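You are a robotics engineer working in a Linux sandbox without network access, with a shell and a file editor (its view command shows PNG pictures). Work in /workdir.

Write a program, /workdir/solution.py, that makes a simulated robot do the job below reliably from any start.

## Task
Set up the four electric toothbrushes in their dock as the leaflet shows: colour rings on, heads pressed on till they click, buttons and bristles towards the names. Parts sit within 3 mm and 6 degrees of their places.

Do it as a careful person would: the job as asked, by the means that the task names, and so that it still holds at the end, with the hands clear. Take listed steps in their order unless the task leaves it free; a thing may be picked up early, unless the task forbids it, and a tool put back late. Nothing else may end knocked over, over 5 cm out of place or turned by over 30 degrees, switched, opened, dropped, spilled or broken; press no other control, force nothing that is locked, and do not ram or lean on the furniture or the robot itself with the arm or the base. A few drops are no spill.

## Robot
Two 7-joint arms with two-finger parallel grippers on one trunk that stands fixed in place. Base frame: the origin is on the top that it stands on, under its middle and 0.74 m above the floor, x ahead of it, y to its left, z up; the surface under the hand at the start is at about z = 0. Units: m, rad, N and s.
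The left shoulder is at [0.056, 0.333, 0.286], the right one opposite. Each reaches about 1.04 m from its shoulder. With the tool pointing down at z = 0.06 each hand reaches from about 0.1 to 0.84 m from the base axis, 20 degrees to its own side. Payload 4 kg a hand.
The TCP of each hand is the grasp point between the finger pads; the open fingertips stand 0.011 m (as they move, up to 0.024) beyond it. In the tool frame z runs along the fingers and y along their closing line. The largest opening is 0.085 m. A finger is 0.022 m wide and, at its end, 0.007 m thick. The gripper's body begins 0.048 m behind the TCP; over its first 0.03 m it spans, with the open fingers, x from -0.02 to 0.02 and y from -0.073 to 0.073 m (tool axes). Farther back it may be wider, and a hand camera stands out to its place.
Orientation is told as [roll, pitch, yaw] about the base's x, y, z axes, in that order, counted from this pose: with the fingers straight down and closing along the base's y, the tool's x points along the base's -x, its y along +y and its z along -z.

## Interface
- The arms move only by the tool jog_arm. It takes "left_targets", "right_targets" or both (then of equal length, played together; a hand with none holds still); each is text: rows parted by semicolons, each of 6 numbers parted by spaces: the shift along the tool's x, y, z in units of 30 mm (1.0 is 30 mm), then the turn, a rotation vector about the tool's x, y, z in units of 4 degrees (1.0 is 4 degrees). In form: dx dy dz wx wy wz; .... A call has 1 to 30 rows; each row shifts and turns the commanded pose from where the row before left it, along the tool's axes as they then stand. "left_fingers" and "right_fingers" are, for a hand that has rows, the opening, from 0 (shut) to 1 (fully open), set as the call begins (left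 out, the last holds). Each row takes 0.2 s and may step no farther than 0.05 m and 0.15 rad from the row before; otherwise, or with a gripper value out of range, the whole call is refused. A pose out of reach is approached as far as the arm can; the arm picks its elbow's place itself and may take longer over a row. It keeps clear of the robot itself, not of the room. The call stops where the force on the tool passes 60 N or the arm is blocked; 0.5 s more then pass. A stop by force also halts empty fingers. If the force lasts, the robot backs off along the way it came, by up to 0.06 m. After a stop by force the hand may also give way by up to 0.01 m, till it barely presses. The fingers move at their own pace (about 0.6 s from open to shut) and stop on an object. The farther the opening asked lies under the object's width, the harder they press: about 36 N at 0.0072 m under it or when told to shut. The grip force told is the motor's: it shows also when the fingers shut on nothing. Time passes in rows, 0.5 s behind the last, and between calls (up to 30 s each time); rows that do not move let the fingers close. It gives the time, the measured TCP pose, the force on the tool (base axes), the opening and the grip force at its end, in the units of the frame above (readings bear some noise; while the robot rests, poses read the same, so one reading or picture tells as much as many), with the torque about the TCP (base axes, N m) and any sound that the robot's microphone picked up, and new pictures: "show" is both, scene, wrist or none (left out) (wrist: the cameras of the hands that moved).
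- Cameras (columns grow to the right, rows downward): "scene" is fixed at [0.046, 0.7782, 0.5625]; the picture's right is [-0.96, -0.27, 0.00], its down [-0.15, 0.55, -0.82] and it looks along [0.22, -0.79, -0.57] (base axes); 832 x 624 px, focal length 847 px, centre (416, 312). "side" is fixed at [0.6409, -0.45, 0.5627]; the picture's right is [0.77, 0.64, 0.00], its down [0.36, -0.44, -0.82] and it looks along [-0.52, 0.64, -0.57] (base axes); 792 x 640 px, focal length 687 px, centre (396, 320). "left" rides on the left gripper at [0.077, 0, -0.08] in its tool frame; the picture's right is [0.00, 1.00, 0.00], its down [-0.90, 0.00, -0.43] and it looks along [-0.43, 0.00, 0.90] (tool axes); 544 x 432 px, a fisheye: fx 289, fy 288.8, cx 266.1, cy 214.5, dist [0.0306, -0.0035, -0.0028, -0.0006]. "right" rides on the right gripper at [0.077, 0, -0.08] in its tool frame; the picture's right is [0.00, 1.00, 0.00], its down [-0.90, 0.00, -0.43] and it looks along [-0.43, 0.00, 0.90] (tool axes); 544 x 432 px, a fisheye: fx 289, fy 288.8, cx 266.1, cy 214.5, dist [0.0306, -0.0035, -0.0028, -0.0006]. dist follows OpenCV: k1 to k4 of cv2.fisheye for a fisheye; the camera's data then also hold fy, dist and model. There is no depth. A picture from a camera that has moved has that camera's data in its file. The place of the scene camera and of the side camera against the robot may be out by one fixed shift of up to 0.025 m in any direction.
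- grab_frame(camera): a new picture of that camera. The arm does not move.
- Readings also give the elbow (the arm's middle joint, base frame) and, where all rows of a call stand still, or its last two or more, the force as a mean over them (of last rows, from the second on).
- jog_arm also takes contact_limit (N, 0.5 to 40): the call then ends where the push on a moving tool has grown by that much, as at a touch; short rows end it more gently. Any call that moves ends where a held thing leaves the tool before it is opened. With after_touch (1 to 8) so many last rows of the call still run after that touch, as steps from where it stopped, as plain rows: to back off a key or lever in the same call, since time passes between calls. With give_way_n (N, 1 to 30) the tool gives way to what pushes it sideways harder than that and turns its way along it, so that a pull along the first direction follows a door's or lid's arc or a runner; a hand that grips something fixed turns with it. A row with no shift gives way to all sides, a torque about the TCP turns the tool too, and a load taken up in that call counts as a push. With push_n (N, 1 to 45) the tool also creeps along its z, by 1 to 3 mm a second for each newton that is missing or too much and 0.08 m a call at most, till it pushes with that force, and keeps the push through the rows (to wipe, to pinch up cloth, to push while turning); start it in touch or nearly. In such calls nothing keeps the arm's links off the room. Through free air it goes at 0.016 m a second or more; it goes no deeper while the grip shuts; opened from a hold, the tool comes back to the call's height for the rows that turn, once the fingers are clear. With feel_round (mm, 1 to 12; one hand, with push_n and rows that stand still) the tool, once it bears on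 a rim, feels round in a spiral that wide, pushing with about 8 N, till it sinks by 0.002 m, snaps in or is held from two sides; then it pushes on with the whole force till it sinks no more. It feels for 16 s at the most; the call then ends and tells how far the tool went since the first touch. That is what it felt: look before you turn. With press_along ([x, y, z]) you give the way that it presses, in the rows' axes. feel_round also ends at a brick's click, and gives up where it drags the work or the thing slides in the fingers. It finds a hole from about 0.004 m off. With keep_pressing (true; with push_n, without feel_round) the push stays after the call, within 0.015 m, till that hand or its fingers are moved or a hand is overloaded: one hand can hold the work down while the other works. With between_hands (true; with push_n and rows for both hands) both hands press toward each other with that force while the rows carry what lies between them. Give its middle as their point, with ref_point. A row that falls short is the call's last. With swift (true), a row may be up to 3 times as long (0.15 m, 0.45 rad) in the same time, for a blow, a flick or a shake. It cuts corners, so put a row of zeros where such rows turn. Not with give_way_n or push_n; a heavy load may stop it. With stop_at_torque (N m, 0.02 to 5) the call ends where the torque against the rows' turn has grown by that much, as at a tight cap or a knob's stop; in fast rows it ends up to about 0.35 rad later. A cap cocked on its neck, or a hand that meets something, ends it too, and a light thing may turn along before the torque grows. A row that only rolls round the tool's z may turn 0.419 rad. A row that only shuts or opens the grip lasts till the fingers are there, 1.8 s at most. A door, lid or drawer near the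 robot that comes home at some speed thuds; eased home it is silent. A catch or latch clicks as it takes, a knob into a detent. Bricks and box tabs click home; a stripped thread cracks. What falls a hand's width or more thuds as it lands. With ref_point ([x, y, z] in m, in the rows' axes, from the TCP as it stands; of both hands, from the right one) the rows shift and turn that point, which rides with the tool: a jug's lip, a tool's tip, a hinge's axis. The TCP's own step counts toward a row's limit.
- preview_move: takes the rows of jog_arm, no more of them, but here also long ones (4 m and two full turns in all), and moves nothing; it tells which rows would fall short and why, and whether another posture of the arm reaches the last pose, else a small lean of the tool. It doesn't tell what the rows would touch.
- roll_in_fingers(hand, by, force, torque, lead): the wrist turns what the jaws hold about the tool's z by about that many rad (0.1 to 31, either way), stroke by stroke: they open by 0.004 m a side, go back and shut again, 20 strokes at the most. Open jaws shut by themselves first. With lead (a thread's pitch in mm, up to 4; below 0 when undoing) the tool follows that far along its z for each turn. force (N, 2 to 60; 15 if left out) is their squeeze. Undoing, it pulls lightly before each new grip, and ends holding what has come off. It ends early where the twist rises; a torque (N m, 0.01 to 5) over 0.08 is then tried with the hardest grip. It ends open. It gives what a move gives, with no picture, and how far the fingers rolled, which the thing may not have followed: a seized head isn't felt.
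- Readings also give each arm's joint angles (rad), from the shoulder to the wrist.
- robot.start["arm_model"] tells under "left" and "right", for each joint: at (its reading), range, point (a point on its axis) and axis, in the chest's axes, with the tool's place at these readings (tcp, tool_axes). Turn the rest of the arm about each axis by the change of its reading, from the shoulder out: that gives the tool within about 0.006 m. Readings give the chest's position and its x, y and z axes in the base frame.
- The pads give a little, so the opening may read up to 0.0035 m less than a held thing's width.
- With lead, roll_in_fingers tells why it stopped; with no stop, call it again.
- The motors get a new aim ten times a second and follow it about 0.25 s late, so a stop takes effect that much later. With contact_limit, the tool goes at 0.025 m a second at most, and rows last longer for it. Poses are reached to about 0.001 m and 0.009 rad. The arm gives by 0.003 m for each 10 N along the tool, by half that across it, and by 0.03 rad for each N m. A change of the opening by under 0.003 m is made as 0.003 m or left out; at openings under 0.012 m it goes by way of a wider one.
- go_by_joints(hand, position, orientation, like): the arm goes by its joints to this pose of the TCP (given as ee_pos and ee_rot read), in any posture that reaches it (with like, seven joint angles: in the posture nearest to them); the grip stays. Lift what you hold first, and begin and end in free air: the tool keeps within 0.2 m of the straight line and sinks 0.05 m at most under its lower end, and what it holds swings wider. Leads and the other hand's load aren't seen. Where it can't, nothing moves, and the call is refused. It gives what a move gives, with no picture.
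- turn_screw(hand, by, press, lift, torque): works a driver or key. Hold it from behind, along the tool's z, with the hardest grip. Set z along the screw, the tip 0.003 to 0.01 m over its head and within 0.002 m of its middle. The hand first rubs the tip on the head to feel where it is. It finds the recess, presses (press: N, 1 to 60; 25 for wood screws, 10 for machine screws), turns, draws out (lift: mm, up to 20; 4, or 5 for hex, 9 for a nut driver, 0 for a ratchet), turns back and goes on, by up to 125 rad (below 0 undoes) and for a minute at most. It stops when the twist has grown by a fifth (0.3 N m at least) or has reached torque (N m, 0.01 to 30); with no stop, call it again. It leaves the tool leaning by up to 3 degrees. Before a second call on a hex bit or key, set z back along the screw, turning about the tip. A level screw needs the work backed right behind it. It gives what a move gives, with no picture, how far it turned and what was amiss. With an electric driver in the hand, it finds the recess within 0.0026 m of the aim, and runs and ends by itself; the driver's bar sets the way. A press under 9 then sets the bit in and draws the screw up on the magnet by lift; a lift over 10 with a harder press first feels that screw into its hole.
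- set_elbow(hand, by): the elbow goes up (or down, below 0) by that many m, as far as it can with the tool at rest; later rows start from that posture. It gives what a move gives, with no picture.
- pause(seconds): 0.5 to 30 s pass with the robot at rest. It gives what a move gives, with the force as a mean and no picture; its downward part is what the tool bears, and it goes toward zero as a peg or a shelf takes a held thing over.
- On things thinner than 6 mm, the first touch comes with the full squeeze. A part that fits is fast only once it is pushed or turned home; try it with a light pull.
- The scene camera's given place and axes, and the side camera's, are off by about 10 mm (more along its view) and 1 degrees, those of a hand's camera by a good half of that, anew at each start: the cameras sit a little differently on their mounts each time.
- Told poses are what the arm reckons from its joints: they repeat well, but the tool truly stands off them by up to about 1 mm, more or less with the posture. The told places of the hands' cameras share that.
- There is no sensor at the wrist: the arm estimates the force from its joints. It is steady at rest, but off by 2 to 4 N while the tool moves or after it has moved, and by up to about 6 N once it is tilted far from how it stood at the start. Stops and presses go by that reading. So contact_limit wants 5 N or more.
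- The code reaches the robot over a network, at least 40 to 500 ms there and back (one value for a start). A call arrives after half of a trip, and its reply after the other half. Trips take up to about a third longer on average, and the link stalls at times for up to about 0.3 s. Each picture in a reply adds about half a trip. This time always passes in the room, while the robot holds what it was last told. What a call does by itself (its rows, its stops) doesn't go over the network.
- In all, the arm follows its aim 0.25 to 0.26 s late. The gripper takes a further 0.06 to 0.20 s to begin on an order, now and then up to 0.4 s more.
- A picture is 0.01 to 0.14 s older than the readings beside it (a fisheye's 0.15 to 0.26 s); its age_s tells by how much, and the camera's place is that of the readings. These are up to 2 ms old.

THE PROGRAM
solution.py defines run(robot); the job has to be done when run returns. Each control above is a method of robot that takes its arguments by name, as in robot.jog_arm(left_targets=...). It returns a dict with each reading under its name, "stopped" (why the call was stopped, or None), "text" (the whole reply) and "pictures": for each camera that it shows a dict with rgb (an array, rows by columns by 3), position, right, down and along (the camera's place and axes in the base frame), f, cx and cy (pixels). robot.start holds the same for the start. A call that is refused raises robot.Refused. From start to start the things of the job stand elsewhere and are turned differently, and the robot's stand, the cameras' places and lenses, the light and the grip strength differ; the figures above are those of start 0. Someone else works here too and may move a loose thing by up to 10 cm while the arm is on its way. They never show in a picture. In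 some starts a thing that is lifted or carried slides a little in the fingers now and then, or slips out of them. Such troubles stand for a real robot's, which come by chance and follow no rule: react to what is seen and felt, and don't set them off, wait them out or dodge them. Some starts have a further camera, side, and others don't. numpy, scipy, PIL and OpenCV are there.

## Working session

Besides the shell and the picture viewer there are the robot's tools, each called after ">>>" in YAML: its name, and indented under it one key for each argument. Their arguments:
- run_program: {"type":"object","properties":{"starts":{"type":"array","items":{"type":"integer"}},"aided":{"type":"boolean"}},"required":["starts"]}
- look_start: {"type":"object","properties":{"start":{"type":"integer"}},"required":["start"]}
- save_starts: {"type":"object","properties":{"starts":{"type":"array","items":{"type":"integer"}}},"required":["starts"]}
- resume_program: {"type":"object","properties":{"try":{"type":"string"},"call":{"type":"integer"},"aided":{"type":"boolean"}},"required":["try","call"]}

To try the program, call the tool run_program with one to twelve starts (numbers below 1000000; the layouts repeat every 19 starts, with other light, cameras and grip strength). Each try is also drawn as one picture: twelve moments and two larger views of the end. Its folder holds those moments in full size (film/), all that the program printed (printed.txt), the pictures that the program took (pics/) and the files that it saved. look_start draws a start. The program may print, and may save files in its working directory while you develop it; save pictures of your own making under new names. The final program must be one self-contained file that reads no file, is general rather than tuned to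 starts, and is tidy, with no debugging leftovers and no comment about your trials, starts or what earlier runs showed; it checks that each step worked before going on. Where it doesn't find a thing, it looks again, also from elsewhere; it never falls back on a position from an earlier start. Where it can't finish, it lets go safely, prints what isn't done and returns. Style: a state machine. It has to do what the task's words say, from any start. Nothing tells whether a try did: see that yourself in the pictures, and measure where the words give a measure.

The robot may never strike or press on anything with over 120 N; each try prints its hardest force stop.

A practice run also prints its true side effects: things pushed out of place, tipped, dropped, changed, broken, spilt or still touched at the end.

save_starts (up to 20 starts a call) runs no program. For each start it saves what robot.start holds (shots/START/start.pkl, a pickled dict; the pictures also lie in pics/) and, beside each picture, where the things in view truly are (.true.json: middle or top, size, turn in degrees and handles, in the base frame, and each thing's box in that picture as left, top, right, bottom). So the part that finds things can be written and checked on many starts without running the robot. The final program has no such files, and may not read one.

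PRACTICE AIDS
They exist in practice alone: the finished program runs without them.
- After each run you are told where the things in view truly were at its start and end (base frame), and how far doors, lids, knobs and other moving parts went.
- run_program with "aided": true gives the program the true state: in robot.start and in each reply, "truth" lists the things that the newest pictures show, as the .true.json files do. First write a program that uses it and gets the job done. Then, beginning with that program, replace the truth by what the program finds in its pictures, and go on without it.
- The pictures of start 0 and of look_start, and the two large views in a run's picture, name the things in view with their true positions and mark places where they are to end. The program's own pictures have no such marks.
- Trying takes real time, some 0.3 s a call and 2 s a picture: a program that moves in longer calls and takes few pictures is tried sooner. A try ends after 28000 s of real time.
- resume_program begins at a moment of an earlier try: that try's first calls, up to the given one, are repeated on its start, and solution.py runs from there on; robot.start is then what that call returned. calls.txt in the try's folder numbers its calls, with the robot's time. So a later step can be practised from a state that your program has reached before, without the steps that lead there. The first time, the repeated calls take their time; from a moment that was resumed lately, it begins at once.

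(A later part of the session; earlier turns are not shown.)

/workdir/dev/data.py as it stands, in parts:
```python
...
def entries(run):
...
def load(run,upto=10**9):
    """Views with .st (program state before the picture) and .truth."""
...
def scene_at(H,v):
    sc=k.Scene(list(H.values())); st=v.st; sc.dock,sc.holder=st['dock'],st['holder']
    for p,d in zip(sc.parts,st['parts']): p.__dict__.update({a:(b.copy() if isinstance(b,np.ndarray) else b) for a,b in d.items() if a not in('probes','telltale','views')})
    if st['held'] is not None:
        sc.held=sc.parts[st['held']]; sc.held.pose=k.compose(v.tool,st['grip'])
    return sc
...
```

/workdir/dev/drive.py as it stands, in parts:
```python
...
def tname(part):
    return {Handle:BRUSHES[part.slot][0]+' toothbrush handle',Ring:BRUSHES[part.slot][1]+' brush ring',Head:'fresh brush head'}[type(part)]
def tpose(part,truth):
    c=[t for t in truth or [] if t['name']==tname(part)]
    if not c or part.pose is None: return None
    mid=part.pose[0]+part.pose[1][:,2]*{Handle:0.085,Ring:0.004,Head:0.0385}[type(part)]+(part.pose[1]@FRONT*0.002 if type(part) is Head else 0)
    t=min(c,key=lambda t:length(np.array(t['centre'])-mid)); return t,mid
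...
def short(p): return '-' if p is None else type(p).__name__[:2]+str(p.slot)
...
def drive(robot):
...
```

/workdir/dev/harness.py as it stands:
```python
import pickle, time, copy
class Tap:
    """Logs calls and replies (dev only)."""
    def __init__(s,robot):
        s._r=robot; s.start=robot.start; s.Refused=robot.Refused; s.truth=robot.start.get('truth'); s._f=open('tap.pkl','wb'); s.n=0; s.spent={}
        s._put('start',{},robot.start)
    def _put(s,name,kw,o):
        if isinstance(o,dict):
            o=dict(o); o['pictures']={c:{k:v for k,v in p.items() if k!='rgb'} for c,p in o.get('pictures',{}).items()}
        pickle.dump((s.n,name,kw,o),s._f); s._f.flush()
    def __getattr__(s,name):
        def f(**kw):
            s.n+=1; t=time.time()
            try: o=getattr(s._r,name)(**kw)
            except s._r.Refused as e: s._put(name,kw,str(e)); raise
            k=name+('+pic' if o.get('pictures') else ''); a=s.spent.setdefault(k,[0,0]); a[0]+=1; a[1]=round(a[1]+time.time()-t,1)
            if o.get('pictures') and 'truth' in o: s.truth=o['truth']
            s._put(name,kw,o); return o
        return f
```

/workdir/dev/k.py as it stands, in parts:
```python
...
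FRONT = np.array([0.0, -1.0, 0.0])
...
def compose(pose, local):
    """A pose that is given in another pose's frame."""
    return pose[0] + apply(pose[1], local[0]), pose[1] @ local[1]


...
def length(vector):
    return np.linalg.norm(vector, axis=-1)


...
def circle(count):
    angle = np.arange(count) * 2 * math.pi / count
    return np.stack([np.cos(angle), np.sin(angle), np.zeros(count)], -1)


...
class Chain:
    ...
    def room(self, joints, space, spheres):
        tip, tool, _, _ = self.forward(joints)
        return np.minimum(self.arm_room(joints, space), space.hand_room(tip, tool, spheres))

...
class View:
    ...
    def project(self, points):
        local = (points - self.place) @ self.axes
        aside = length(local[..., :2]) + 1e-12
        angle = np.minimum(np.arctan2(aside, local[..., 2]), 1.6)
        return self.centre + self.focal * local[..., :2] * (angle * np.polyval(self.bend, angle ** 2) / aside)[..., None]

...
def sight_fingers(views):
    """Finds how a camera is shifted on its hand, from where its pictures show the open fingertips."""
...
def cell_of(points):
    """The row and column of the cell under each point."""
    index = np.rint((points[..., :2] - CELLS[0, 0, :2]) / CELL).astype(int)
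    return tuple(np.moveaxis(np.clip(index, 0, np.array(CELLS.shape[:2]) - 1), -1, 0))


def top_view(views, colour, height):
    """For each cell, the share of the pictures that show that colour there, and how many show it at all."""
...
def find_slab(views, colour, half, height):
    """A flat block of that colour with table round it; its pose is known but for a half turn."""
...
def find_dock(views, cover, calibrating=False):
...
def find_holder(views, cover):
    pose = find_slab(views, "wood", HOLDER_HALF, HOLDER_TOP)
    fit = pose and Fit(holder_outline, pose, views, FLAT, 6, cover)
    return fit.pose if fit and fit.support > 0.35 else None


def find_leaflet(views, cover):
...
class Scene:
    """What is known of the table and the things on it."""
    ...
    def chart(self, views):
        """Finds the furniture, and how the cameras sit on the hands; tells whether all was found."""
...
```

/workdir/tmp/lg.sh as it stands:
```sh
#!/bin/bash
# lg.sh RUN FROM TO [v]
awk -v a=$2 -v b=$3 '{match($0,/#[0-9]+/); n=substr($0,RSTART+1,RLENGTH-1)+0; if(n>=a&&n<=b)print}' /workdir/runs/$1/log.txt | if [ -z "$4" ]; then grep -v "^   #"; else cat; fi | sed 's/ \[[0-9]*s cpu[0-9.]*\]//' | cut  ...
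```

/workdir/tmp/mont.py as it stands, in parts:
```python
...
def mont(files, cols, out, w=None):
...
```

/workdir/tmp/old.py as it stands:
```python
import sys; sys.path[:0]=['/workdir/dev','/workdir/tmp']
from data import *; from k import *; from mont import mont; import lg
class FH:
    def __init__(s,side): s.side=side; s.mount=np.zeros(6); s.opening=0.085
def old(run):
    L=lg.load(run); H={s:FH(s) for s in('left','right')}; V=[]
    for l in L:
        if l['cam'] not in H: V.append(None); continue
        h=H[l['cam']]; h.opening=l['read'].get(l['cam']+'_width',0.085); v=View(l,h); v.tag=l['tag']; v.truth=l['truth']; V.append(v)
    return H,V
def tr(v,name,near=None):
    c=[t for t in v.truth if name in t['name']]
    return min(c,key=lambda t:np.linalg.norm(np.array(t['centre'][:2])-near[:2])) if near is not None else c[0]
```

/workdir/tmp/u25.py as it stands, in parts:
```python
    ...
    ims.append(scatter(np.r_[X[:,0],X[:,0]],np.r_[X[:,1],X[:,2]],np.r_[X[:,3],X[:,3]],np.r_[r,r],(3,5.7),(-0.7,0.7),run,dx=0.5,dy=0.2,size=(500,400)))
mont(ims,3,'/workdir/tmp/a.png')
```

```bash
cd /workdir/tmp; for r in 40 41 42 43 47; do echo == $r; grep -nE "SABOTAGE|TROUBLE|SEARCH|FINISH|SURVEY" ../runs/014_start$r/log.txt | awk '{ if ($2=="SEARCH" && $4!="TROUBLE") {o=$1" "$2" "$3; for(i=4;i<=NF;i++) if (index($i,$3)==1) o=o" "$i; print o} else if ($2=="SURVEY") print $1,$2; else print substr($0,1,100)}' | sed 's/^[0-9]*://' | head -40; done
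```

```text
== 40
#0-23 SURVEY
#43 SABOTAGE Ha0 before INSERT
#41-44 INSERT Ha0 TROUBLE the black handle has left the fingers
#46-51 SEARCH Ha0 Ha0(-1,-0,-0,3°)
#51-55 SEARCH Ri0 Ri0(-0,-1,-0)
#89-123 INSERT Ha2 TROUBLE the pink handle does not go in
#150-155 SEARCH Ha2 Ha2(-0,-1,-0,-73°)
#294 SABOTAGE Ri3 before CARRY
#295-296 INSERT Ri3 TROUBLE the blue ring has left the fingers
#298-305 SEARCH Ri3 Ri3(-310,509,23,tilt95/92)
#305-307 FINISH Ri3  [5s cpu0.0]
== 41
#0-22 SURVEY
#33-46 GRASP Ha0 TROUBLE stopped in row 5 (right hand): the held thing left the tool; the command
#48-54 SEARCH Ha0 Ha0(-0,-1,0,90°)
#63-68 INSPECT Ha0 TROUBLE a move was refused: it found no way there; nothing moved
#93-105 GRASP Ha1 TROUBLE the white handle has left the fingers
#107-112 SEARCH Ha1 Ha1(-132,-101,11,63°,tilt91/91)
#112-116 SEARCH Ri1 Ri1(-2,0,0,tilt180/0)
#159-161 FINISH Ha1  [4s cpu0.0]
== 42
#0-24 SURVEY
#114 SABOTAGE Ha3 before INSERT
#112-115 INSERT Ha3 TROUBLE the green handle has left the fingers
#117-122 SEARCH Ha3 Ha3(0,1,1,11°)
#145-150 SEARCH He0 He0(1,1,1,0°)
#166 SABOTAGE Ri0 before CARRY
#167-168 INSERT Ri0 TROUBLE the red ring has left the fingers
#170-175 SEARCH Ri0 Ri0(-1,1,0,tilt180/0)
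#277 SABOTAGE He0 before INSERT
#275-278 INSERT He0 TROUBLE the head of the black brush has left the fingers
#280-289 SEARCH He0 He0(1,-1,-0,22°,tilt93/95)
#312-320 SEARCH He0 He0(-39,179,-193,158°)
#353-358 SEARCH He0 He0(-0,1,-8,32°)
#476-478 FINISH He0  [4s cpu0.0]
== 43
#0-24 SURVEY
#53 SABOTAGE Ha0 before CARRY
#55-56 INSERT Ha0 TROUBLE the black handle has left the fingers
#58-64 SEARCH Ha0 TROUBLE no place to look from
#65-77 SEARCH Ha0 TROUBLE no place to look from
#78-101 SEARCH Ha0 Ha0LOST
#101-124 SURVEY
#124-148 SURVEY
#148-171 SURVEY
#171-171 SURVEY
#171-173 FINISH Ha0  [10s cpu0.0]
== 47
#0-23 SURVEY
#95 SABOTAGE Ha2 before CARRY
#96-97 INSERT Ha2 TROUBLE the pink handle has left the fingers
#99-104 SEARCH Ha2 Ha2(5,0,6,-86°,tilt91/88)
#129-135 SEARCH Ha2 Ha2(0,-1,1,-107°)
#150-151 CARRY Ha3 TROUBLE stopped (right hand): the held thing left the tool; the commanded pose
#153-158 SEARCH Ha3 Ha3(6,5,-1,89°,tilt91/92)
#183-189 SEARCH Ha3 Ha3(1,0,0,112°)
#278-279 CARRY Ri1 TROUBLE stopped (left hand): the held thing left the tool; the commanded pose
#281-286 SEARCH Ri1 Ri1?
#321 SABOTAGE Ri2 before CARRY
#322-323 INSERT Ri2 TROUBLE the yellow ring has left the fingers
#325-330 SEARCH Ri2 Ri2(0,1,0,tilt180/0)
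#386 SABOTAGE He0 before CARRY
#387-388 INSERT He0 TROUBLE the head of the black brush has left the fingers
#390-399 SEARCH He0 He0(0,-0,1,-107°,tilt90/91)
#399-409 GRASP He0 TROUBLE the hand met something on its way down to the head of the black brush
#433-443 SEARCH He0 He0(147,69,-197,164°,tilt9/87)
#514-517 GRASP He3 TROUBLE something is not where it was
#518-533 SEARCH Ha0 Ha0(21,-32,-68,108°,tilt11/90)
#533-540 SEARCH Ri0 Ri0(-6,-6,-134)
#540-544 SEARCH Ha0 Ha0(1,-0,0,-3°)
#544-549 SEARCH Ri0 Ri0(1,1,1)
#549-553 SEARCH He0 He0(108,-1,-185,-47°,tilt14/83)
#553-571 SEARCH He2 He2LOST
#571-594 SURVEY
#606-608 CARRY He3 TROUBLE stopped (right hand): the held thing left the tool; the commanded pos
#610-618 SEARCH He3 He3(1,1,1,-96°,tilt90/91)
#618-621 FINISH He3  [5s cpu0.1]
```

```bash
cd /workdir/tmp; export OPENBLAS_NUM_THREADS=1; cat > v2.py <<'E'
"""overlay of believed (cyan) and true (magenta dot) place after a search: v2.py RUN:from:to:part ..."""
from old import *
import drive
ims=[]
for a in sys.argv[1:]:
    run,f,t,i=a.split(':'); f,t,i=int(f),int(t),int(i); H,V=load(run,t+25)
    W=[v for v in V if f<=v.n<=t]; nxt=[v for v in V if v.n>t]
    for v in W[-2:]:
        sc=scene_at(H,v); p=sc.parts[i]; im=v.rgb[:,:,::-1].copy()
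        st=(nxt[0].st if nxt else v.st)['parts'][i]['pose']
        for P,c in ((v.st['parts'][i]['pose'],(255,0,0)),(st,(255,255,0))):
            if P is None: continue
            px=v.project(P[0]+np.outer(np.linspace(0,p.hold,2),P[1][:,2])); 
            for q in px: cv2.circle(im,tuple(q.astype(int).tolist()),9,c,1)
        for tt in v.truth:
            if tt['name']==drive.tname(p): cv2.circle(im,tuple(v.project(np.array(tt['centre'])).astype(int).tolist()),14,(255,0,255),1)
        cv2.putText(im,f'{run[4:]} {v.n} {drive.short(p)}',(5,425),0,0.6,(0,255,255),2); ims.append(im)
mont(ims,3,'/workdir/tmp/a.png')
E
python v2.py 014_start40:298:305:7 014_start41:107:112:1 014_start42:312:320:8 014_start47:433:443:8 014_start47:518:533:0 014_start47:549:553:8 && echo ok
```

```text
ok
```

View /workdir/tmp/a.png

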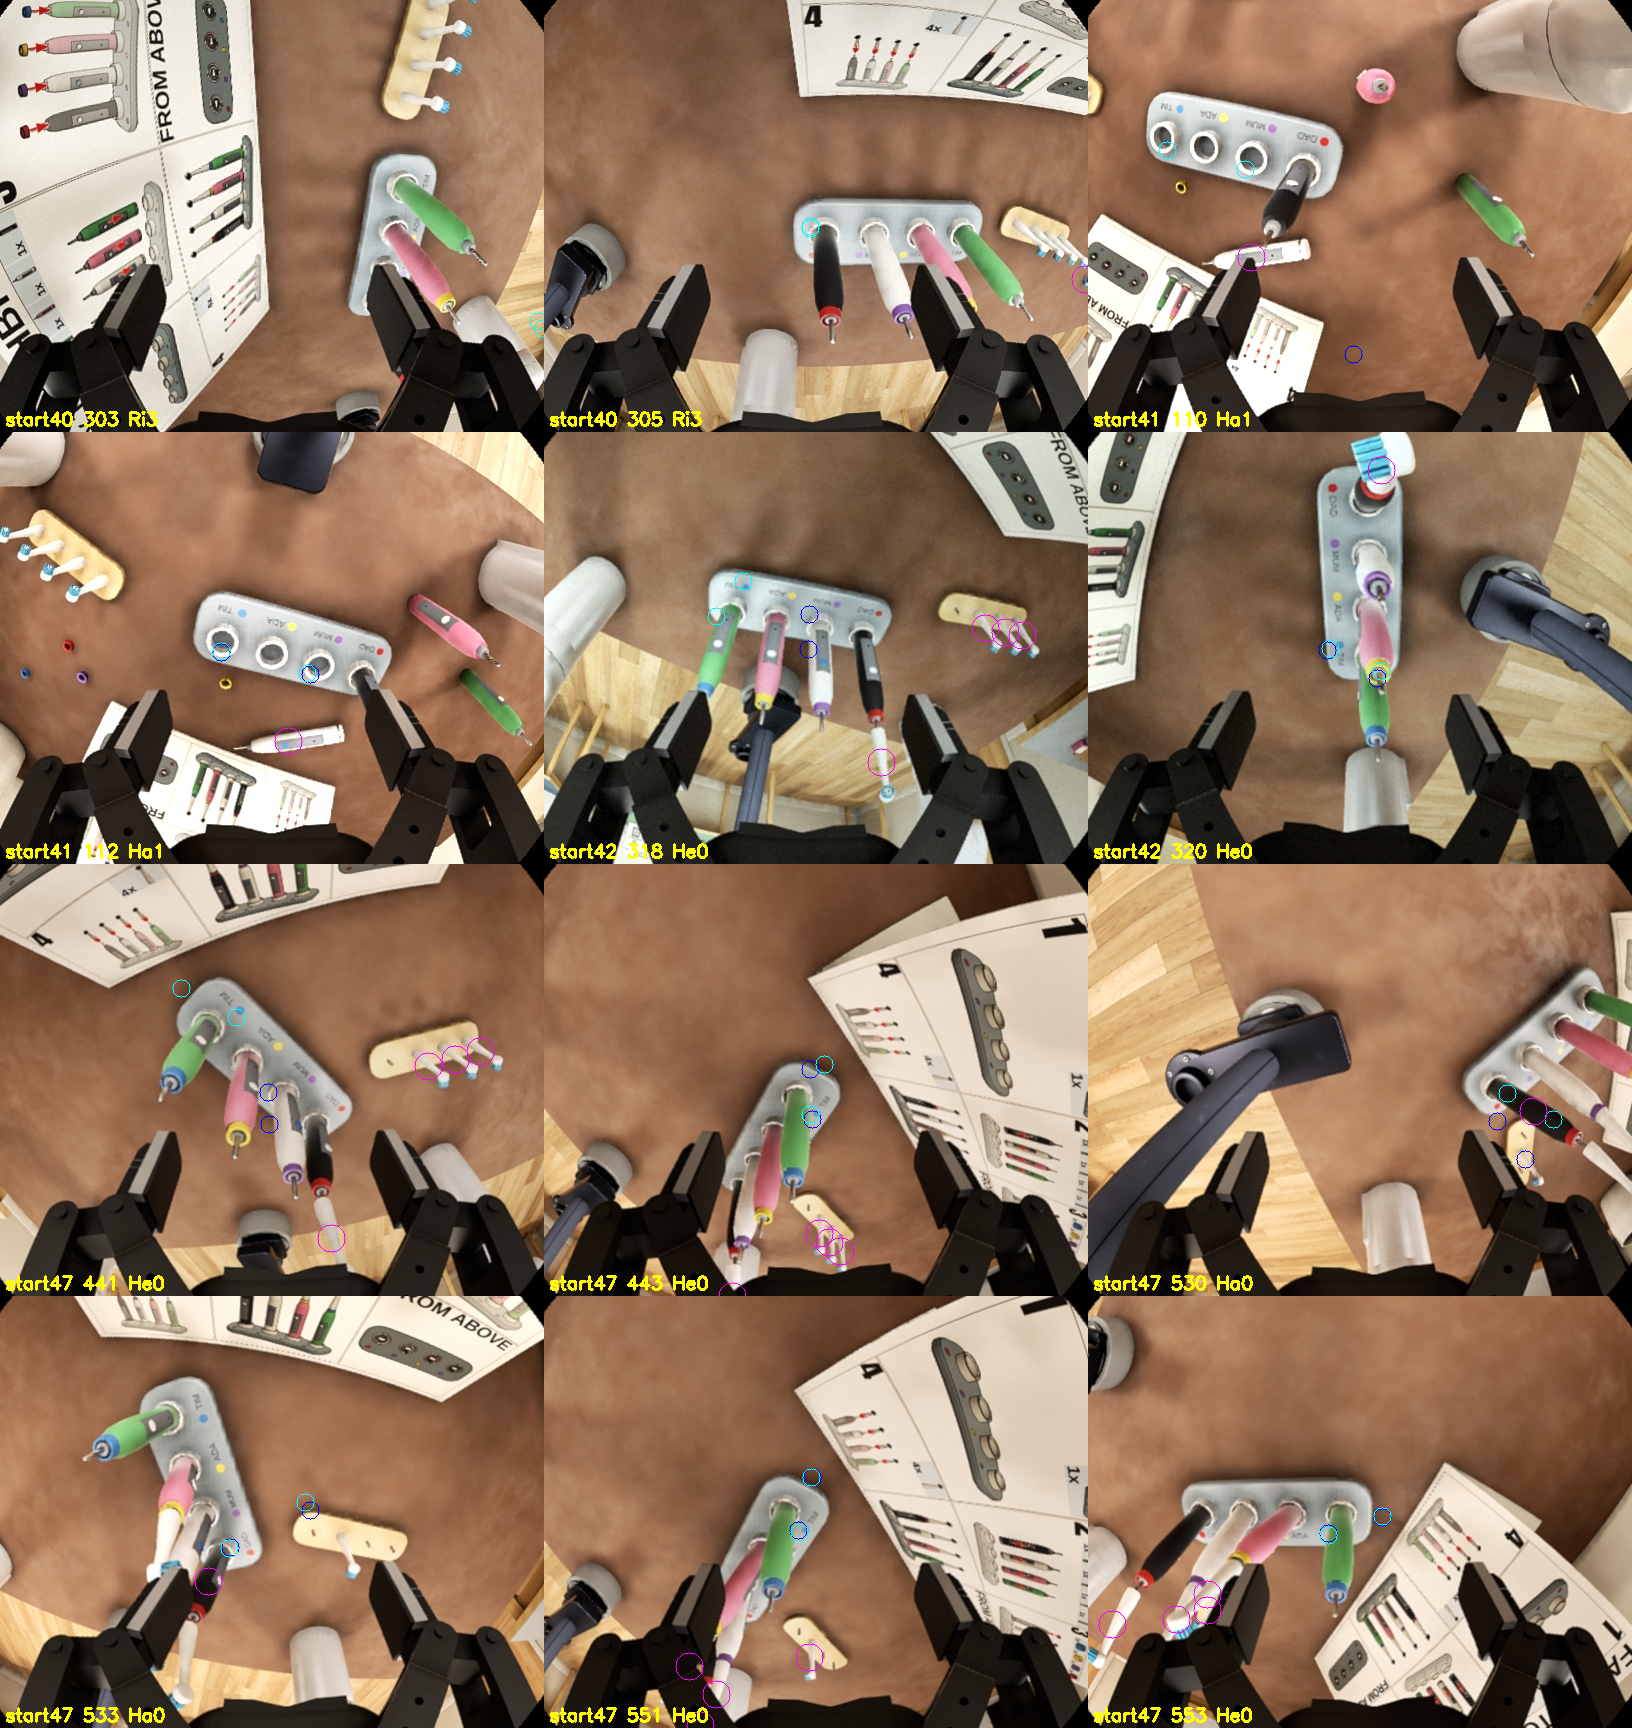

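```bash
cd /workdir/tmp; export OPENBLAS_NUM_THREADS=1; cat sl.py; cat > v3.py <<'E'
"""per-call readings with the truth of chosen things: v3.py RUN FROM TO name..."""
from old import *
run,a,b=sys.argv[1],int(sys.argv[2]),int(sys.argv[3]); names=sys.argv[4:]
for n,name,kw,o in entries(run):
    if not a<=n<=b or not isinstance(o,dict) or 'left_ee_pos' not in o: continue
    s=kw.get('hand') or ('left' if 'left_targets' in kw else 'right'); p=np.array(o[s+'_ee_pos'])
    t=''
    if o.get('pictures'):
        for x in o.get('truth') or []:
            if any(m in x['name'] for m in names) and length(np.array(x['centre'][:2])-p[:2])<0.06: t+=f" | {x['name'][:3]} {np.round(np.array(x['centre'])*1000).astype(int).tolist()} t{x['tilt']} y{x['yaw']:.0f}"
    heard=[l for l in o['text'].splitlines() if l.startswith('heard')]
    f=o.get(s+'_mean force',o[s+'_force'])
    print(n,name[:3],s[0],np.round(p*1000,1).tolist(),'F',np.round(f).astype(int).tolist(),f"w{o[s+'_width']*1000:.1f}",'STOP' if o['stopped'] else '',*heard,t)
E
./lg.sh 014_start47 409 434 v; python v3.py 014_start47 419 441 black fresh
```

```text
from old import *
for run,a,b in [('014_start41',44,47),('014_start41',103,106),('014_start47',149,152),('014_start47',277,280),('014_start47',606,609),('014_start40',89,99)]:
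    E=entries(run); print(run)
    for n,name,kw,r in E:
        if a<=n<=b and isinstance(r,dict) and 't' in r:
            s=kw.get('hand') or [x for x in('left','right') if x+'_targets' in kw][0]
            print(' ',n,name,len(kw.get(s+'_targets','').split(';')),'t',r['t'],r[s+'_ee_pos'],'w',r[s+'_width'],r[s+'_grasp_force'],'F',r[s+'_force'],(r['stopped'] or '')[:40],[l for l in r['text'].splitlines() if l.startswith('heard')])
#409-411 RECOVER He0 
#411-411 CHOOSE He0 right cost 5.2 pitch 75 rise 0.20 aside False
   #414 measure He0 True (1,-0,0,-92°,tilt90/90) d3.4
   #416 measure He0 True (1,-0,-1,-92°,tilt90/92) d3.4
   #419 measure He0 True (1,-0,-0,-92°,tilt90/92) d3.4
   #423 held (-1,-1,-0,-113°,tilt90/89) grip [-13.    0.3  25.6]
#411-423 GRASP He0 
#423-425 CARRY He0 
   #426 held (-0,0,-2,5°) grip [-12.    0.3  24.3]
   #426 measure Ha0 True (2,-0,-0,2°) d0.9
   #428 held (0,0,-5,-3°,tilt2/3) grip [-14.7   0.3  27. ]
   #428 measure Ha0 True (2,-0,-0,2°) d0.9
#425-430 INSERT He0 gap 13.3 F [0.6 1.1 2.5]
#430-433 RELEASE He0 (-0,1,-9,-0°,tilt3/0)
#433-433 CHOOSE He0 
#433-443 SEARCH He0 Ha0(-14,-6,-1,1°,tilt11/0) Ha1(1,-0,0,-1°) Ha2(0,-1,-0,0°) Ha3(0,-0,-0,1°) Ri0(-26,-11,1,tilt11/0) Ri1(-0,0,0,tilt180/0) Ri2(0,-0,
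419 jog r [381.6, -269.8, 27.9] F [1, 0, 2] w31.5   | fre [400, -259, 7] t90 y125
420 jog r [381.4, -269.9, 27.6] F [0, 0, 1] w31.5  
421 jog r [381.3, -269.9, 27.5] F [0, 0, 1] w14.1  
422 jog r [382.2, -269.2, 52.9] F [-1, 0, 0] w14.1  
423 jog r [381.4, -269.3, 230.8] F [0, 0, 1] w14.1   | fre [400, -259, 211] t90 y145
424 go_ r [279.5, -168.8, 290.3] F [1, 0, 1] w14.1  
425 go_ r [251.3, -145.4, 283.0] F [1, 0, 0] w14.1  
426 jog r [251.3, -145.5, 282.9] F [1, 0, 0] w14.1   | bla [235, -132, 105] t0 y31 | fre [238, -130, 304] t1 y135
428 jog r [249.5, -147.0, 220.2] F [0, 1, 1] w14.1   | bla [235, -132, 105] t0 y31 | fre [238, -131, 242] t2 y131
429 jog r [251.3, -145.7, 220.3] F [-1, 0, 0] w14.1  
430 jog r [251.3, -145.5, 203.5] F [1, 1, 2] w14.1  
431 jog r [251.4, -145.5, 203.5] F [1, 1, 3] w31.5  
432 jog r [251.7, -146.0, 223.9] F [0, 1, -1] w31.5  
433 jog r [252.2, -145.8, 298.2] F [-1, 0, -1] w31.5   | bla [235, -132, 105] t0 y31 | fre [238, -132, 222] t3 y135
434 go_ r [304.1, -114.2, 246.9] F [0, -2, 0] w31.5  
435 go_ r [258.8, -40.3, 249.5] F [0, -2, 1] w31.5  
436 jog r [258.8, -40.4, 249.6] F [0, -2, 1] w85.2  
437 jog r [258.8, -40.4, 249.6] F [0, -2, 1] w85.2  
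438 go_ r [382.3, -389.3, 249.7] F [1, 0, 0] w85.2  
439 jog r [382.5, -389.0, 249.7] F [1, 0, 0] w85.2  
440 go_ r [379.6, -108.0, 249.9] F [1, -2, 1] w85.2  
441 jog r [379.5, -108.0, 250.1] F [1, -2, 1] w85.2  
```

```bash
cd /workdir/tmp; export OPENBLAS_NUM_THREADS=1; ./lg.sh 014_start47 443 517; python v3.py 014_start47 462 517 black fresh pink white | grep -v " go_ "
```

```text
#443-443 CHOOSE He1 right cost 3.6 pitch 15 rise 0.20 aside False
#443-455 GRASP He1 
#455-456 CARRY He1 
#456-461 INSERT He1 gap 12.1 F [ 0.4 -0.2  0.4]
#461-472 PRESS He1 home True
#472-475 RELEASE He1 (1,-0,1,0°)
#475-475 CHOOSE He2 right cost 3.7 pitch 15 rise 0.20 aside False
#475-487 GRASP He2 
#487-488 CARRY He2 
#488-493 INSERT He2 gap 14.3 F [-0.9 -0.8  1.5]
#493-511 PRESS He2 home False
#511-514 RELEASE He2 (0,0,-5,1°)
#514-514 CHOOSE He3 right cost 1.8 pitch 15 rise 0.20 aside False
#514-517 GRASP He3 TROUBLE something is not where it was
#517-518 RECOVER He3 
462 jog r [286.2, -98.1, 263.4] F [0, -1, 2] w13.2  
463 jog r [286.0, -98.3, 263.4] F [0, -1, 6] w13.2  
464 jog r [286.5, -98.3, 261.6] F [0, -1, 8] w13.2  
465 jog r [286.4, -98.3, 259.8] F [0, -1, 8] w13.2  
466 jog r [286.3, -98.2, 259.4] F [0, -1, 11] w13.2  
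467 jog r [286.6, -98.6, 258.6] F [0, -1, 14] w13.2  
468 jog r [286.1, -98.6, 257.7] F [-1, -1, 17] w13.2  
469 jog r [286.1, -98.5, 257.3] F [-1, -2, 20] w13.2  
470 jog r [286.1, -98.4, 256.9] F [-1, -2, 23] w13.2  
471 jog r [286.3, -98.1, 252.4] F [-1, -1, 18] w13.2  heard: snap 
472 jog r [286.1, -98.6, 252.5] F [0, -1, 7] w13.2  
473 jog r [286.0, -98.8, 252.7] F [0, -1, 2] w26.4  
474 jog r [285.6, -99.6, 271.1] F [1, -2, 0] w26.4  
475 jog r [285.1, -99.9, 346.0] F [1, -1, 0] w26.4   | bla [250, -126, 106] t11 y32 | whi [289, -101, 105] t0 y30 | fre [267, -124, 221] t8 y-116 | fre [290, -103, 206] t0 y30
477 jog r [296.7, -321.2, 294.3] F [0, 1, 1] w26.4  
478 jog r [296.7, -321.2, 294.3] F [0, 1, 1] w26.4   | fre [289, -281, 50] t0 y-89 | fre [289, -321, 50] t0 y-89
480 jog r [296.3, -319.5, 132.1] F [0, -1, 1] w26.4   | fre [289, -281, 50] t0 y-89 | fre [289, -321, 50] t0 y-89
481 jog r [295.7, -320.6, 132.3] F [0, -1, 2] w26.4  
482 jog r [296.1, -320.4, 97.0] F [1, -1, 3] w26.4  
483 jog r [296.4, -320.3, 97.3] F [1, -1, 3] w26.4   | fre [289, -281, 50] t0 y-89 | fre [289, -321, 50] t0 y-89
484 jog r [296.4, -320.4, 97.2] F [1, -1, 3] w26.4  
485 jog r [296.3, -320.4, 97.2] F [1, -1, 3] w13.2  
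486 jog r [295.9, -320.2, 122.0] F [0, -1, 0] w13.2  
487 jog r [295.7, -320.8, 295.7] F [-1, -1, 0] w13.2   | fre [289, -281, 50] t0 y-89 | fre [288, -321, 249] t0 y-89
489 jog r [337.4, -68.4, 352.8] F [0, -3, 1] w13.2   | whi [289, -101, 105] t0 y30 | pin [339, -71, 105] t0 y30 | fre [340, -73, 306] t2 y30 | fre [290, -103, 206] t0 y30
491 jog r [336.0, -68.2, 286.6] F [0, -1, 1] w13.2   | whi [289, -101, 105] t0 y30 | pin [339, -71, 105] t0 y30 | fre [340, -75, 240] t1 y29 | fre [290, -103, 206] t0 y30
492 jog r [336.5, -67.0, 281.8] F [-1, -1, 2] w13.2  
493 jog r [337.0, -66.8, 266.6] F [-1, -1, 2] w13.2 STOP 
494 jog r [336.7, -67.0, 266.6] F [-1, 0, 5] w13.2  
495 jog r [336.9, -66.7, 266.6] F [-1, -1, 8] w13.2  
496 jog r [336.9, -66.6, 265.9] F [-1, -1, 12] w13.2  
497 jog r [337.0, -66.7, 265.5] F [-2, -1, 14] w13.2  
498 jog r [336.7, -67.0, 260.3] F [0, -1, 9] w13.2  
499 jog r [336.9, -66.6, 259.8] F [-1, -2, 13] w13.2  
500 jog r [336.6, -67.1, 259.5] F [-1, -2, 15] w13.2  
501 jog r [337.1, -66.6, 259.1] F [-1, -2, 19] w13.2  
502 jog r [337.7, -66.1, 258.7] F [0, -3, 23] w13.2  
503 jog r [337.9, -66.2, 258.4] F [0, -2, 25] w13.2  
504 jog r [337.2, -66.0, 258.0] F [1, -2, 26] w13.2  
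505 jog r [337.8, -65.9, 257.3] F [1, -1, 30] w13.2  
506 jog r [337.0, -66.2, 255.7] F [2, -2, 31] w13.2  
507 jog r [337.7, -66.8, 253.9] F [1, -1, 31] w13.2  
508 jog r [336.4, -66.7, 251.8] F [2, -1, 31] w13.2  
509 jog r [337.2, -67.1, 249.8] F [0, 0, 31] w13.2  
510 jog r [337.2, -66.5, 247.5] F [0, -1, 31] w13.2  
511 jog r [336.3, -67.5, 247.3] F [0, 0, 12] w13.2  
512 jog r [336.1, -67.6, 247.4] F [1, -1, 2] w26.1  
513 jog r [335.1, -69.1, 262.6] F [0, -2, 0] w26.1  
514 jog r [335.5, -69.6, 337.5] F [0, -1, 0] w26.1   | whi [289, -101, 105] t0 y30 | pin [340, -72, 105] t0 y30 | fre [341, -73, 211] t1 y29 | fre [290, -103, 206] t0 y30
516 jog r [296.7, -281.4, 294.4] F [1, 0, 0] w26.1  
517 jog r [296.7, -281.4, 294.5] F [1, 0, 0] w26.1   | fre [289, -281, 50] t0 y-89
```

```bash
cd /workdir/tmp; export OPENBLAS_NUM_THREADS=1; cat u23.py; cat u20.py; ./lg.sh 014_start40 74 124 v | head -40; python v3.py 014_start40 84 100 pink
```

```text
from old import *
import drive
np.set_printoptions(precision=1,suppress=True,linewidth=200)
run=sys.argv[1]; ns=[int(a) for a in sys.argv[2:]]
H,V=load(run,max(ns)); last=None; ims=[]
class J(Job):
    def __init__(s): pass
    def holding(s): return True
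fits=[]; F=k.Fit
def spy(*a,**kw): f=F(*a,**kw); fits.append(f); return f
k.Fit=spy
for v in V:
    i=v.st['held']
    if i is None: last=None; continue
    sc=scene_at(H,v); p=sc.parts[i]
    if last!=i: j=J(); j.grip=j.first_grip=v.st.get('first_grip') or v.st['grip']; j.plan=type('P',(),dict(lying=False,origin=p.pose))
    j.part=p; last=i
    if v.n in ns:
        fits.clear(); j.check_held(v); b=max(fits,key=lambda f:f.strength); print(v.n,drive.perr(p,v.truth),[(f.count,int(f.strength)) for f in fits[::5]],'best',fits.index(b),b.count,int(b.strength),'of',b.shown)
        px=fits[0].edges[0].pixels; c=px.mean(0).astype(int); r=int(max(np.ptp(px,axis=0))/2+20); box=(max(c[0]-r,0),max(c[1]-r,0),c[0]+r,c[1]+r)
        ims+=[cv2.resize(overlay(v,f.edges,box=box,z=4),(370,370)) for f in (fits[0],b)]
mont(ims,4,'/workdir/tmp/a.png')
from old import *
import drive
np.set_printoptions(precision=1,suppress=True,linewidth=200)
class J(Job):
    def __init__(s): pass
    def holding(s): return True
for run in sys.argv[1:]:
    H,V=load(run); last=None; o=run
    for v in V:
        i=v.st['held']
        if i is None: last=None; continue
        sc=scene_at(H,v); p=sc.parts[i]
        if last!=i:
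            j=J(); j.grip=j.first_grip=v.st.get('first_grip') or v.st['grip']; j.plan=type('P',(),dict(lying=False,origin=p.pose)); o+=f'\n{drive.short(p)}'; prev=None
        j.part=p; last=i; j.check_held(v); e=drive.perr(p,v.truth); r=drive.tpose(p,v.truth)
        d=(r[1]-r[0]['centre'])*1000
        if prev is None or length(d-prev)>1.6: o+=f' #{v.n}{e}'; prev=d
    print(o)
#76-76 CHOOSE Ha2 left cost 1.8 pitch 15 rise 0.21 aside False
   #79 measure Ha2 True (-1,-0,0,-0°) d1.5
   #81 measure Ha2 True (-1,-0,-0,-0°) d1.5
   #84 measure Ha2 True (-2,0,0,-0°) d1.5
   #88 held (-2,-0,-3,-0°) grip [-30.6   0.2 127.2]
#76-88 GRASP Ha2 
#88-89 CARRY Ha2 
   #90 held (-1,1,-3,-0°) grip [-30.9   0.4 127.2]
   #92 held (-1,1,-8,0°) grip [-32.3   0.9 131.2]
   #96 held (-1,0,-4,0°) grip [-28.6   0.3 128.8]
   #100 held (-1,1,-2,0°,tilt4/3) grip [-33.9  -0.5 125.9]
   #104 held (-1,1,-3,-0°,tilt2/1) grip [-36.2  -0.9 125.4]
   #108 held (-1,-1,-6,1°) grip [-30.6  -0.2 130.4]
   #112 held (-1,-3,-7,0°,tilt6/2) grip [-25.4   0.7 132.5]
   #116 held (-2,2,-3,-0°,tilt9/9) grip [-40.9   0.3 124. ]
   #120 held (-2,-2,-1,0°,tilt2/7) grip [-27.7   1.4 125.9]
#89-123 INSERT Ha2 TROUBLE the pink handle does not go in
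#123-125 RECOVER Ha2 
84 jog l [253.3, -136.4, 128.2] F [-2, 1, 1] w42.2   | pin [257, -138, 85] t0 y25
85 jog l [253.3, -136.4, 128.1] F [-2, 1, 1] w42.2  
86 jog l [252.9, -136.6, 128.3] F [-2, 1, 2] w24.8  
87 jog l [252.4, -136.4, 153.1] F [0, 2, -2] w24.8  
88 jog l [252.1, -137.2, 337.9] F [-1, 2, 0] w24.8   | pin [257, -137, 295] t1 y25
89 go_ l [375.1, -299.2, 340.0] F [-2, 1, -2] w24.8  
90 jog l [375.1, -299.2, 340.3] F [-2, 1, -2] w24.8   | pin [377, -303, 297] t1 y-45
92 jog l [376.9, -299.9, 178.1] F [-1, 3, -1] w24.8   | pin [378, -303, 135] t1 y-46
93 jog l [376.9, -300.0, 178.2] F [-2, 3, 0] w24.8  
94 jog l [376.5, -299.6, 149.5] F [-2, 1, 0] w24.8  
95 jog l [376.9, -299.9, 182.3] F [-2, 1, -2] w24.8  
96 jog l [376.9, -299.7, 181.5] F [-1, 1, -2] w24.8   | pin [379, -303, 138] t1 y-46
97 jog l [375.2, -298.7, 174.6] F [-1, 3, 0] w24.8  
98 jog l [375.8, -300.0, 161.9] F [-2, 1, 0] w24.8 STOP 
99 jog l [375.4, -298.2, 177.2] F [0, 2, -2] w24.8  
100 jog l [375.4, -300.4, 178.5] F [-1, 1, -2] w24.8   | pin [377, -302, 135] t4 y-46
```

```bash
cd /workdir/tmp; export OPENBLAS_NUM_THREADS=1; python u23.py 014_start40 88 90 92 96
```

```text
88 (-2,-0,-3,-0°) [(43, 73), (48, 82), (51, 82), (48, 82)] best 6 65 108 of 105
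90 (-1,1,-3,-0°) [(49, 78), (53, 83), (54, 84), (52, 82)] best 10 54 84 of 105
92 (-1,1,-8,0°) [(49, 76), (48, 71), (55, 82), (62, 89)] best 15 62 89 of 106
96 (-1,0,-4,0°) [(46, 73), (46, 66), (51, 74), (58, 88)] best 15 58 88 of 106
```

View /workdir/tmp/a.png

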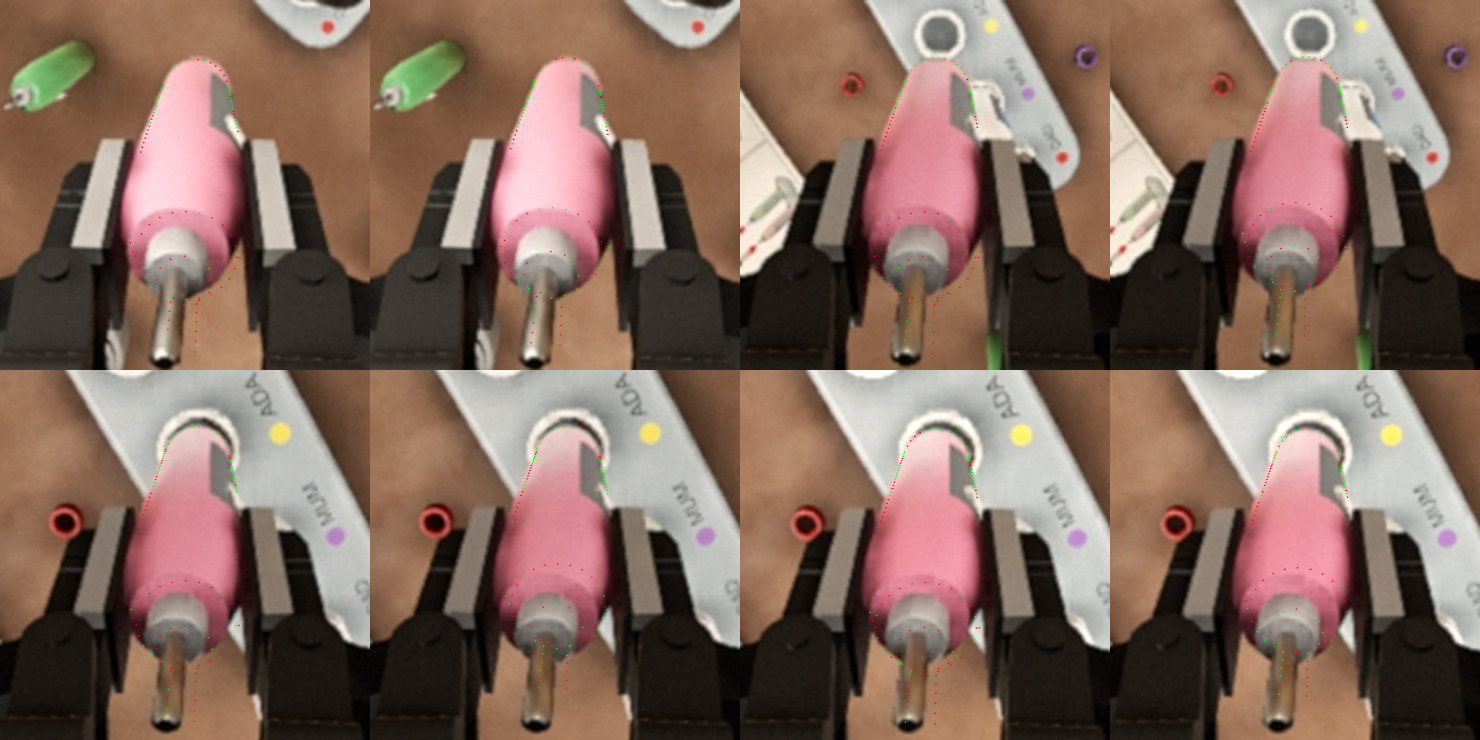

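```bash
cd /workdir/tmp; export OPENBLAS_NUM_THREADS=1; cat > v4.py <<'E'
"""cache of in-hand views with true poses"""
from old import *
import drive,glob
out=[]
for run in sys.argv[1:]:
    H,V=load(run); last=None
    for v in V:
        i=v.st['held']
        if i is None: last=None; continue
        sc=scene_at(H,v); p=sc.parts[i]
        if last!=i: first=v.st.get('first_grip') or v.st['grip']; origin=v.st['parts'][i]['pose']; ep=(run,v.n)
        last=i; r=drive.tpose(p,v.truth)
        if r is None or abs(v.opening-p.width)>0.006: continue
        t=r[0]; c=np.array(t['centre']); half={Handle:0.085,Ring:0.004,Head:0.0385}[type(p)]
        fp=compose(v.tool,first); mid=fp[0]+fp[1][:,2]*half+(fp[1]@FRONT*0.002 if type(p) is Head else 0)
        out.append(dict(run=run,n=v.n,i=i,ep=ep,first=first,origin=origin,centre=c,tilt=t['tilt'],slide=(c-mid)*1000,rgb=v.rgb,tool=v.tool,mount=v.hand.mount,opening=v.opening,focal=v.focal,cen=v.centre,bend=v.bend))
pickle.dump(out,open('/workdir/tmp/inhand.pkl','wb'))
print(len(out))
eps={}
for o in out: eps.setdefault(o['ep'],[]).append(o)
for ep,L in eps.items():
    s=np.array([o['slide'] for o in L])
    if np.abs(s).max()>2.6: print(ep[0][4:],ep[1],L[0]['i'],'lying' if L[0]['origin'][1][2,2]<0.9 else '',' '.join(f"({a:.0f},{b:.0f},{c:.0f})t{o['tilt']}" for (a,b,c),o in list(zip(s,L))[:4]))
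print(len(eps))
E
python v4.py 012_start2 012_start9 013_start1 013_start2 013_start9 014_start40 014_start41 014_start42 014_start43 014_start47
```

```text
275
start2 106 3  (-2,2,-1)t1 (-3,1,-1)t1 (-4,2,-1)t1
start2 198 2  (-0,-2,-1)t2 (-1,-3,-1)t1 (-1,-2,-1)t2 (-1,-2,-1)t2
start9 69 1  (1,2,-0)t0 (-4,-0,-1)t0 (-4,-0,-1)t0
start9 97 2  (2,0,-2)t0 (-1,3,-1)t0 (-0,2,-1)t1
start9 118 3  (2,1,-1)t0 (-4,-1,-1)t0 (-4,-0,-0)t1
start1 118 3  (-1,3,-0)t1 (0,0,-0)t1 (0,-0,-0)t0
start1 232 5  (-0,3,0)t0 (-2,1,-2)t0 (-2,2,-2)t9 (-3,1,-2)t7
start1 323 5  (-1,-0,-0)t0 (0,0,-3)t2 (-0,-0,-3)t4 (-0,0,-4)t3
start2 106 3  (-3,1,-1)t1 (-3,0,-0)t0 (-3,1,-2)t1
start40 88 2  (3,2,0)t1 (2,-1,-0)t1 (2,-1,0)t1 (3,-1,-0)t1
start40 174 2  (1,3,-0)t1 (2,-0,-0)t1 (2,-0,-0)t1
start40 223 4  (1,2,-0)t0 (1,2,-2)t1 (1,2,-3)t1
start41 105 1  (3,1,-26)t2
start42 442 8  (4,5,7)t3 (7,1,7)t4 (7,0,8)t4
87
```

```bash
cd /workdir/tmp; export OPENBLAS_NUM_THREADS=1; cat ed.py; cat > v5.py <<'E'
from old import *
run='014_start43'; H,V=load(run); S=V[:12]
sc=Scene(list(H.values()))
for h in H.values(): h.mount=np.zeros(3),np.eye(3)
print(sc.chart(S))
print([(v.n,v.st['state']) for v in V[12:]])
for v in V[::-1]:
    t=[x for x in v.truth if 'black' in x['name']]
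    if t: print(v.n,t[0]['centre'],t[0]['tilt'],t[0]['yaw']); c=np.array(t[0]['centre']); break
d=sc.room.fields[1](CELLS+0.1*UP); w=sc.room.fields[0](CELLS)
im=np.dstack([sc.table*255,(d<0)*255,(w<0)*255]).astype(np.uint8); r,cc=cell_of(c); cv2.circle(im,(int(cc),int(r)),3,(255,255,255),-1)
R=[v for v in V if v.st['state']=='SURVEY'][12:24]
for h in H.values(): print(h.mount[0]*1000); sight_fingers([v for v in R if v.hand is h]); print(h.mount[0]*1000)
print(find_slab(R,'white',DOCK_HALF,DOCK_TOP) is not None,find_dock(R,None,True) is not None,find_leaflet(R,None) is not None,find_holder(R,None) is not None)
W=[v for v in V if v.st['state']=='SEARCH']
mont([cv2.resize(im[::-1,::-1],(544,354)),cv2.resize((np.clip(top_view(S,'table',0)[0],0,1)*255).astype(np.uint8)[::-1,::-1],(544,354))[...,None].repeat(3,2),W[0].rgb[:,:,::-1],R[1].rgb[:,:,::-1],R[7].rgb[:,:,::-1],R[10].rgb[:,:,::-1]],3,'/workdir/tmp/a.png',480)
E
python v5.py
```

```text
def edit(p,*pairs):
    p='/workdir/'+p; s=open(p).read()
    for a,b in zip(pairs[::2],pairs[1::2]):
        assert s.count(a)==1,(p,a,s.count(a)); s=s.replace(a,b)
    open(p,'w').write(s)
def between(p,a,b,new):
    p='/workdir/'+p; s=open(p).read(); i=s.index(a); j=s.index(b,i) if b else len(s); open(p,'w').write(s[:i]+new+s[j:])
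True
[(30, 'INSPECT'), (32, 'INSPECT'), (35, 'INSPECT'), (37, 'INSPECT'), (39, 'INSPECT'), (42, 'GRASP'), (44, 'GRASP'), (47, 'GRASP'), (51, 'GRASP'), (56, 'INSERT'), (61, 'SEARCH'), (64, 'SEARCH'), (71, 'SEARCH'), (75, 'SEARCH'), (77, 'SEARCH'), (80, 'SEARCH'), (83, 'SEARCH'), (85, 'SEARCH'), (87, 'SEARCH'), (89, 'SEARCH'), (92, 'SEARCH'), (98, 'SEARCH'), (101, 'SEARCH'), (107, 'SURVEY'), (108, 'SURVEY'), (109, 'SURVEY'), (111, 'SURVEY'), (112, 'SURVEY'), (113, 'SURVEY'), (118, 'SURVEY'), (119, 'SURVEY'), (120, 'SURVEY'), (122, 'SURVEY'), (123, 'SURVEY'), (124, 'SURVEY'), (128, 'SURVEY'), (129, 'SURVEY'), (131, 'SURVEY'), (133, 'SURVEY'), (134, 'SURVEY'), (136, 'SURVEY'), (140, 'SURVEY'), (141, 'SURVEY'), (143, 'SURVEY'), (145, 'SURVEY'), (146, 'SURVEY'), (148, 'SURVEY'), (152, 'SURVEY'), (153, 'SURVEY'), (155, 'SURVEY'), (157, 'SURVEY'), (158, 'SURVEY'), (159, 'SURVEY'), (164, 'SURVEY'), (165, 'SURVEY'), (167, 'SURVEY'), (169, 'SURVEY'), (170, 'SURVEY'), (171, 'SURVEY')]
171 [0.046, 0.621, 0.012] 91 -141.0Traceback (most recent call last):
  File "/workdir/tmp/v5.py", line 10, in <module>
    d=sc.room.fields[1](CELLS+0.1*UP); w=sc.room.fields[0](CELLS)
  File "/workdir/dev/k.py", line 1341, in <lambda>
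    lambda points: np.maximum(gap[cell_of(points)], points[:, 2] - 0.55)]
                   ~~~~~~~~~~^^^^^^^^^^^^^^^^^^^^^^^^^^^^^^^^^^^^^^^^^^^
ValueError: operands could not be broadcast together with shapes (260,400) (260,3) 
```

```bash
cd /workdir/tmp; export OPENBLAS_NUM_THREADS=1; sed -i 's/d=sc.room.fields\[1\](CELLS+0.1\*UP)/d=sc.room.fields[1]((CELLS+0.1*UP).reshape(-1,3)).reshape(260,400)/; /^print(\[(v.n/d' v5.py; python v5.py
```

```text
True
171 [0.046, 0.621, 0.012] 91 -141.0
[ 6.98524201 -1.91697444 -4.11343941]
[ 7.05196985 -1.80580243 -3.84060617]
[ -0.15837852   5.69404778 -11.93617803]
[  0.17858188   5.61326037 -11.79341754]
True True True True
```

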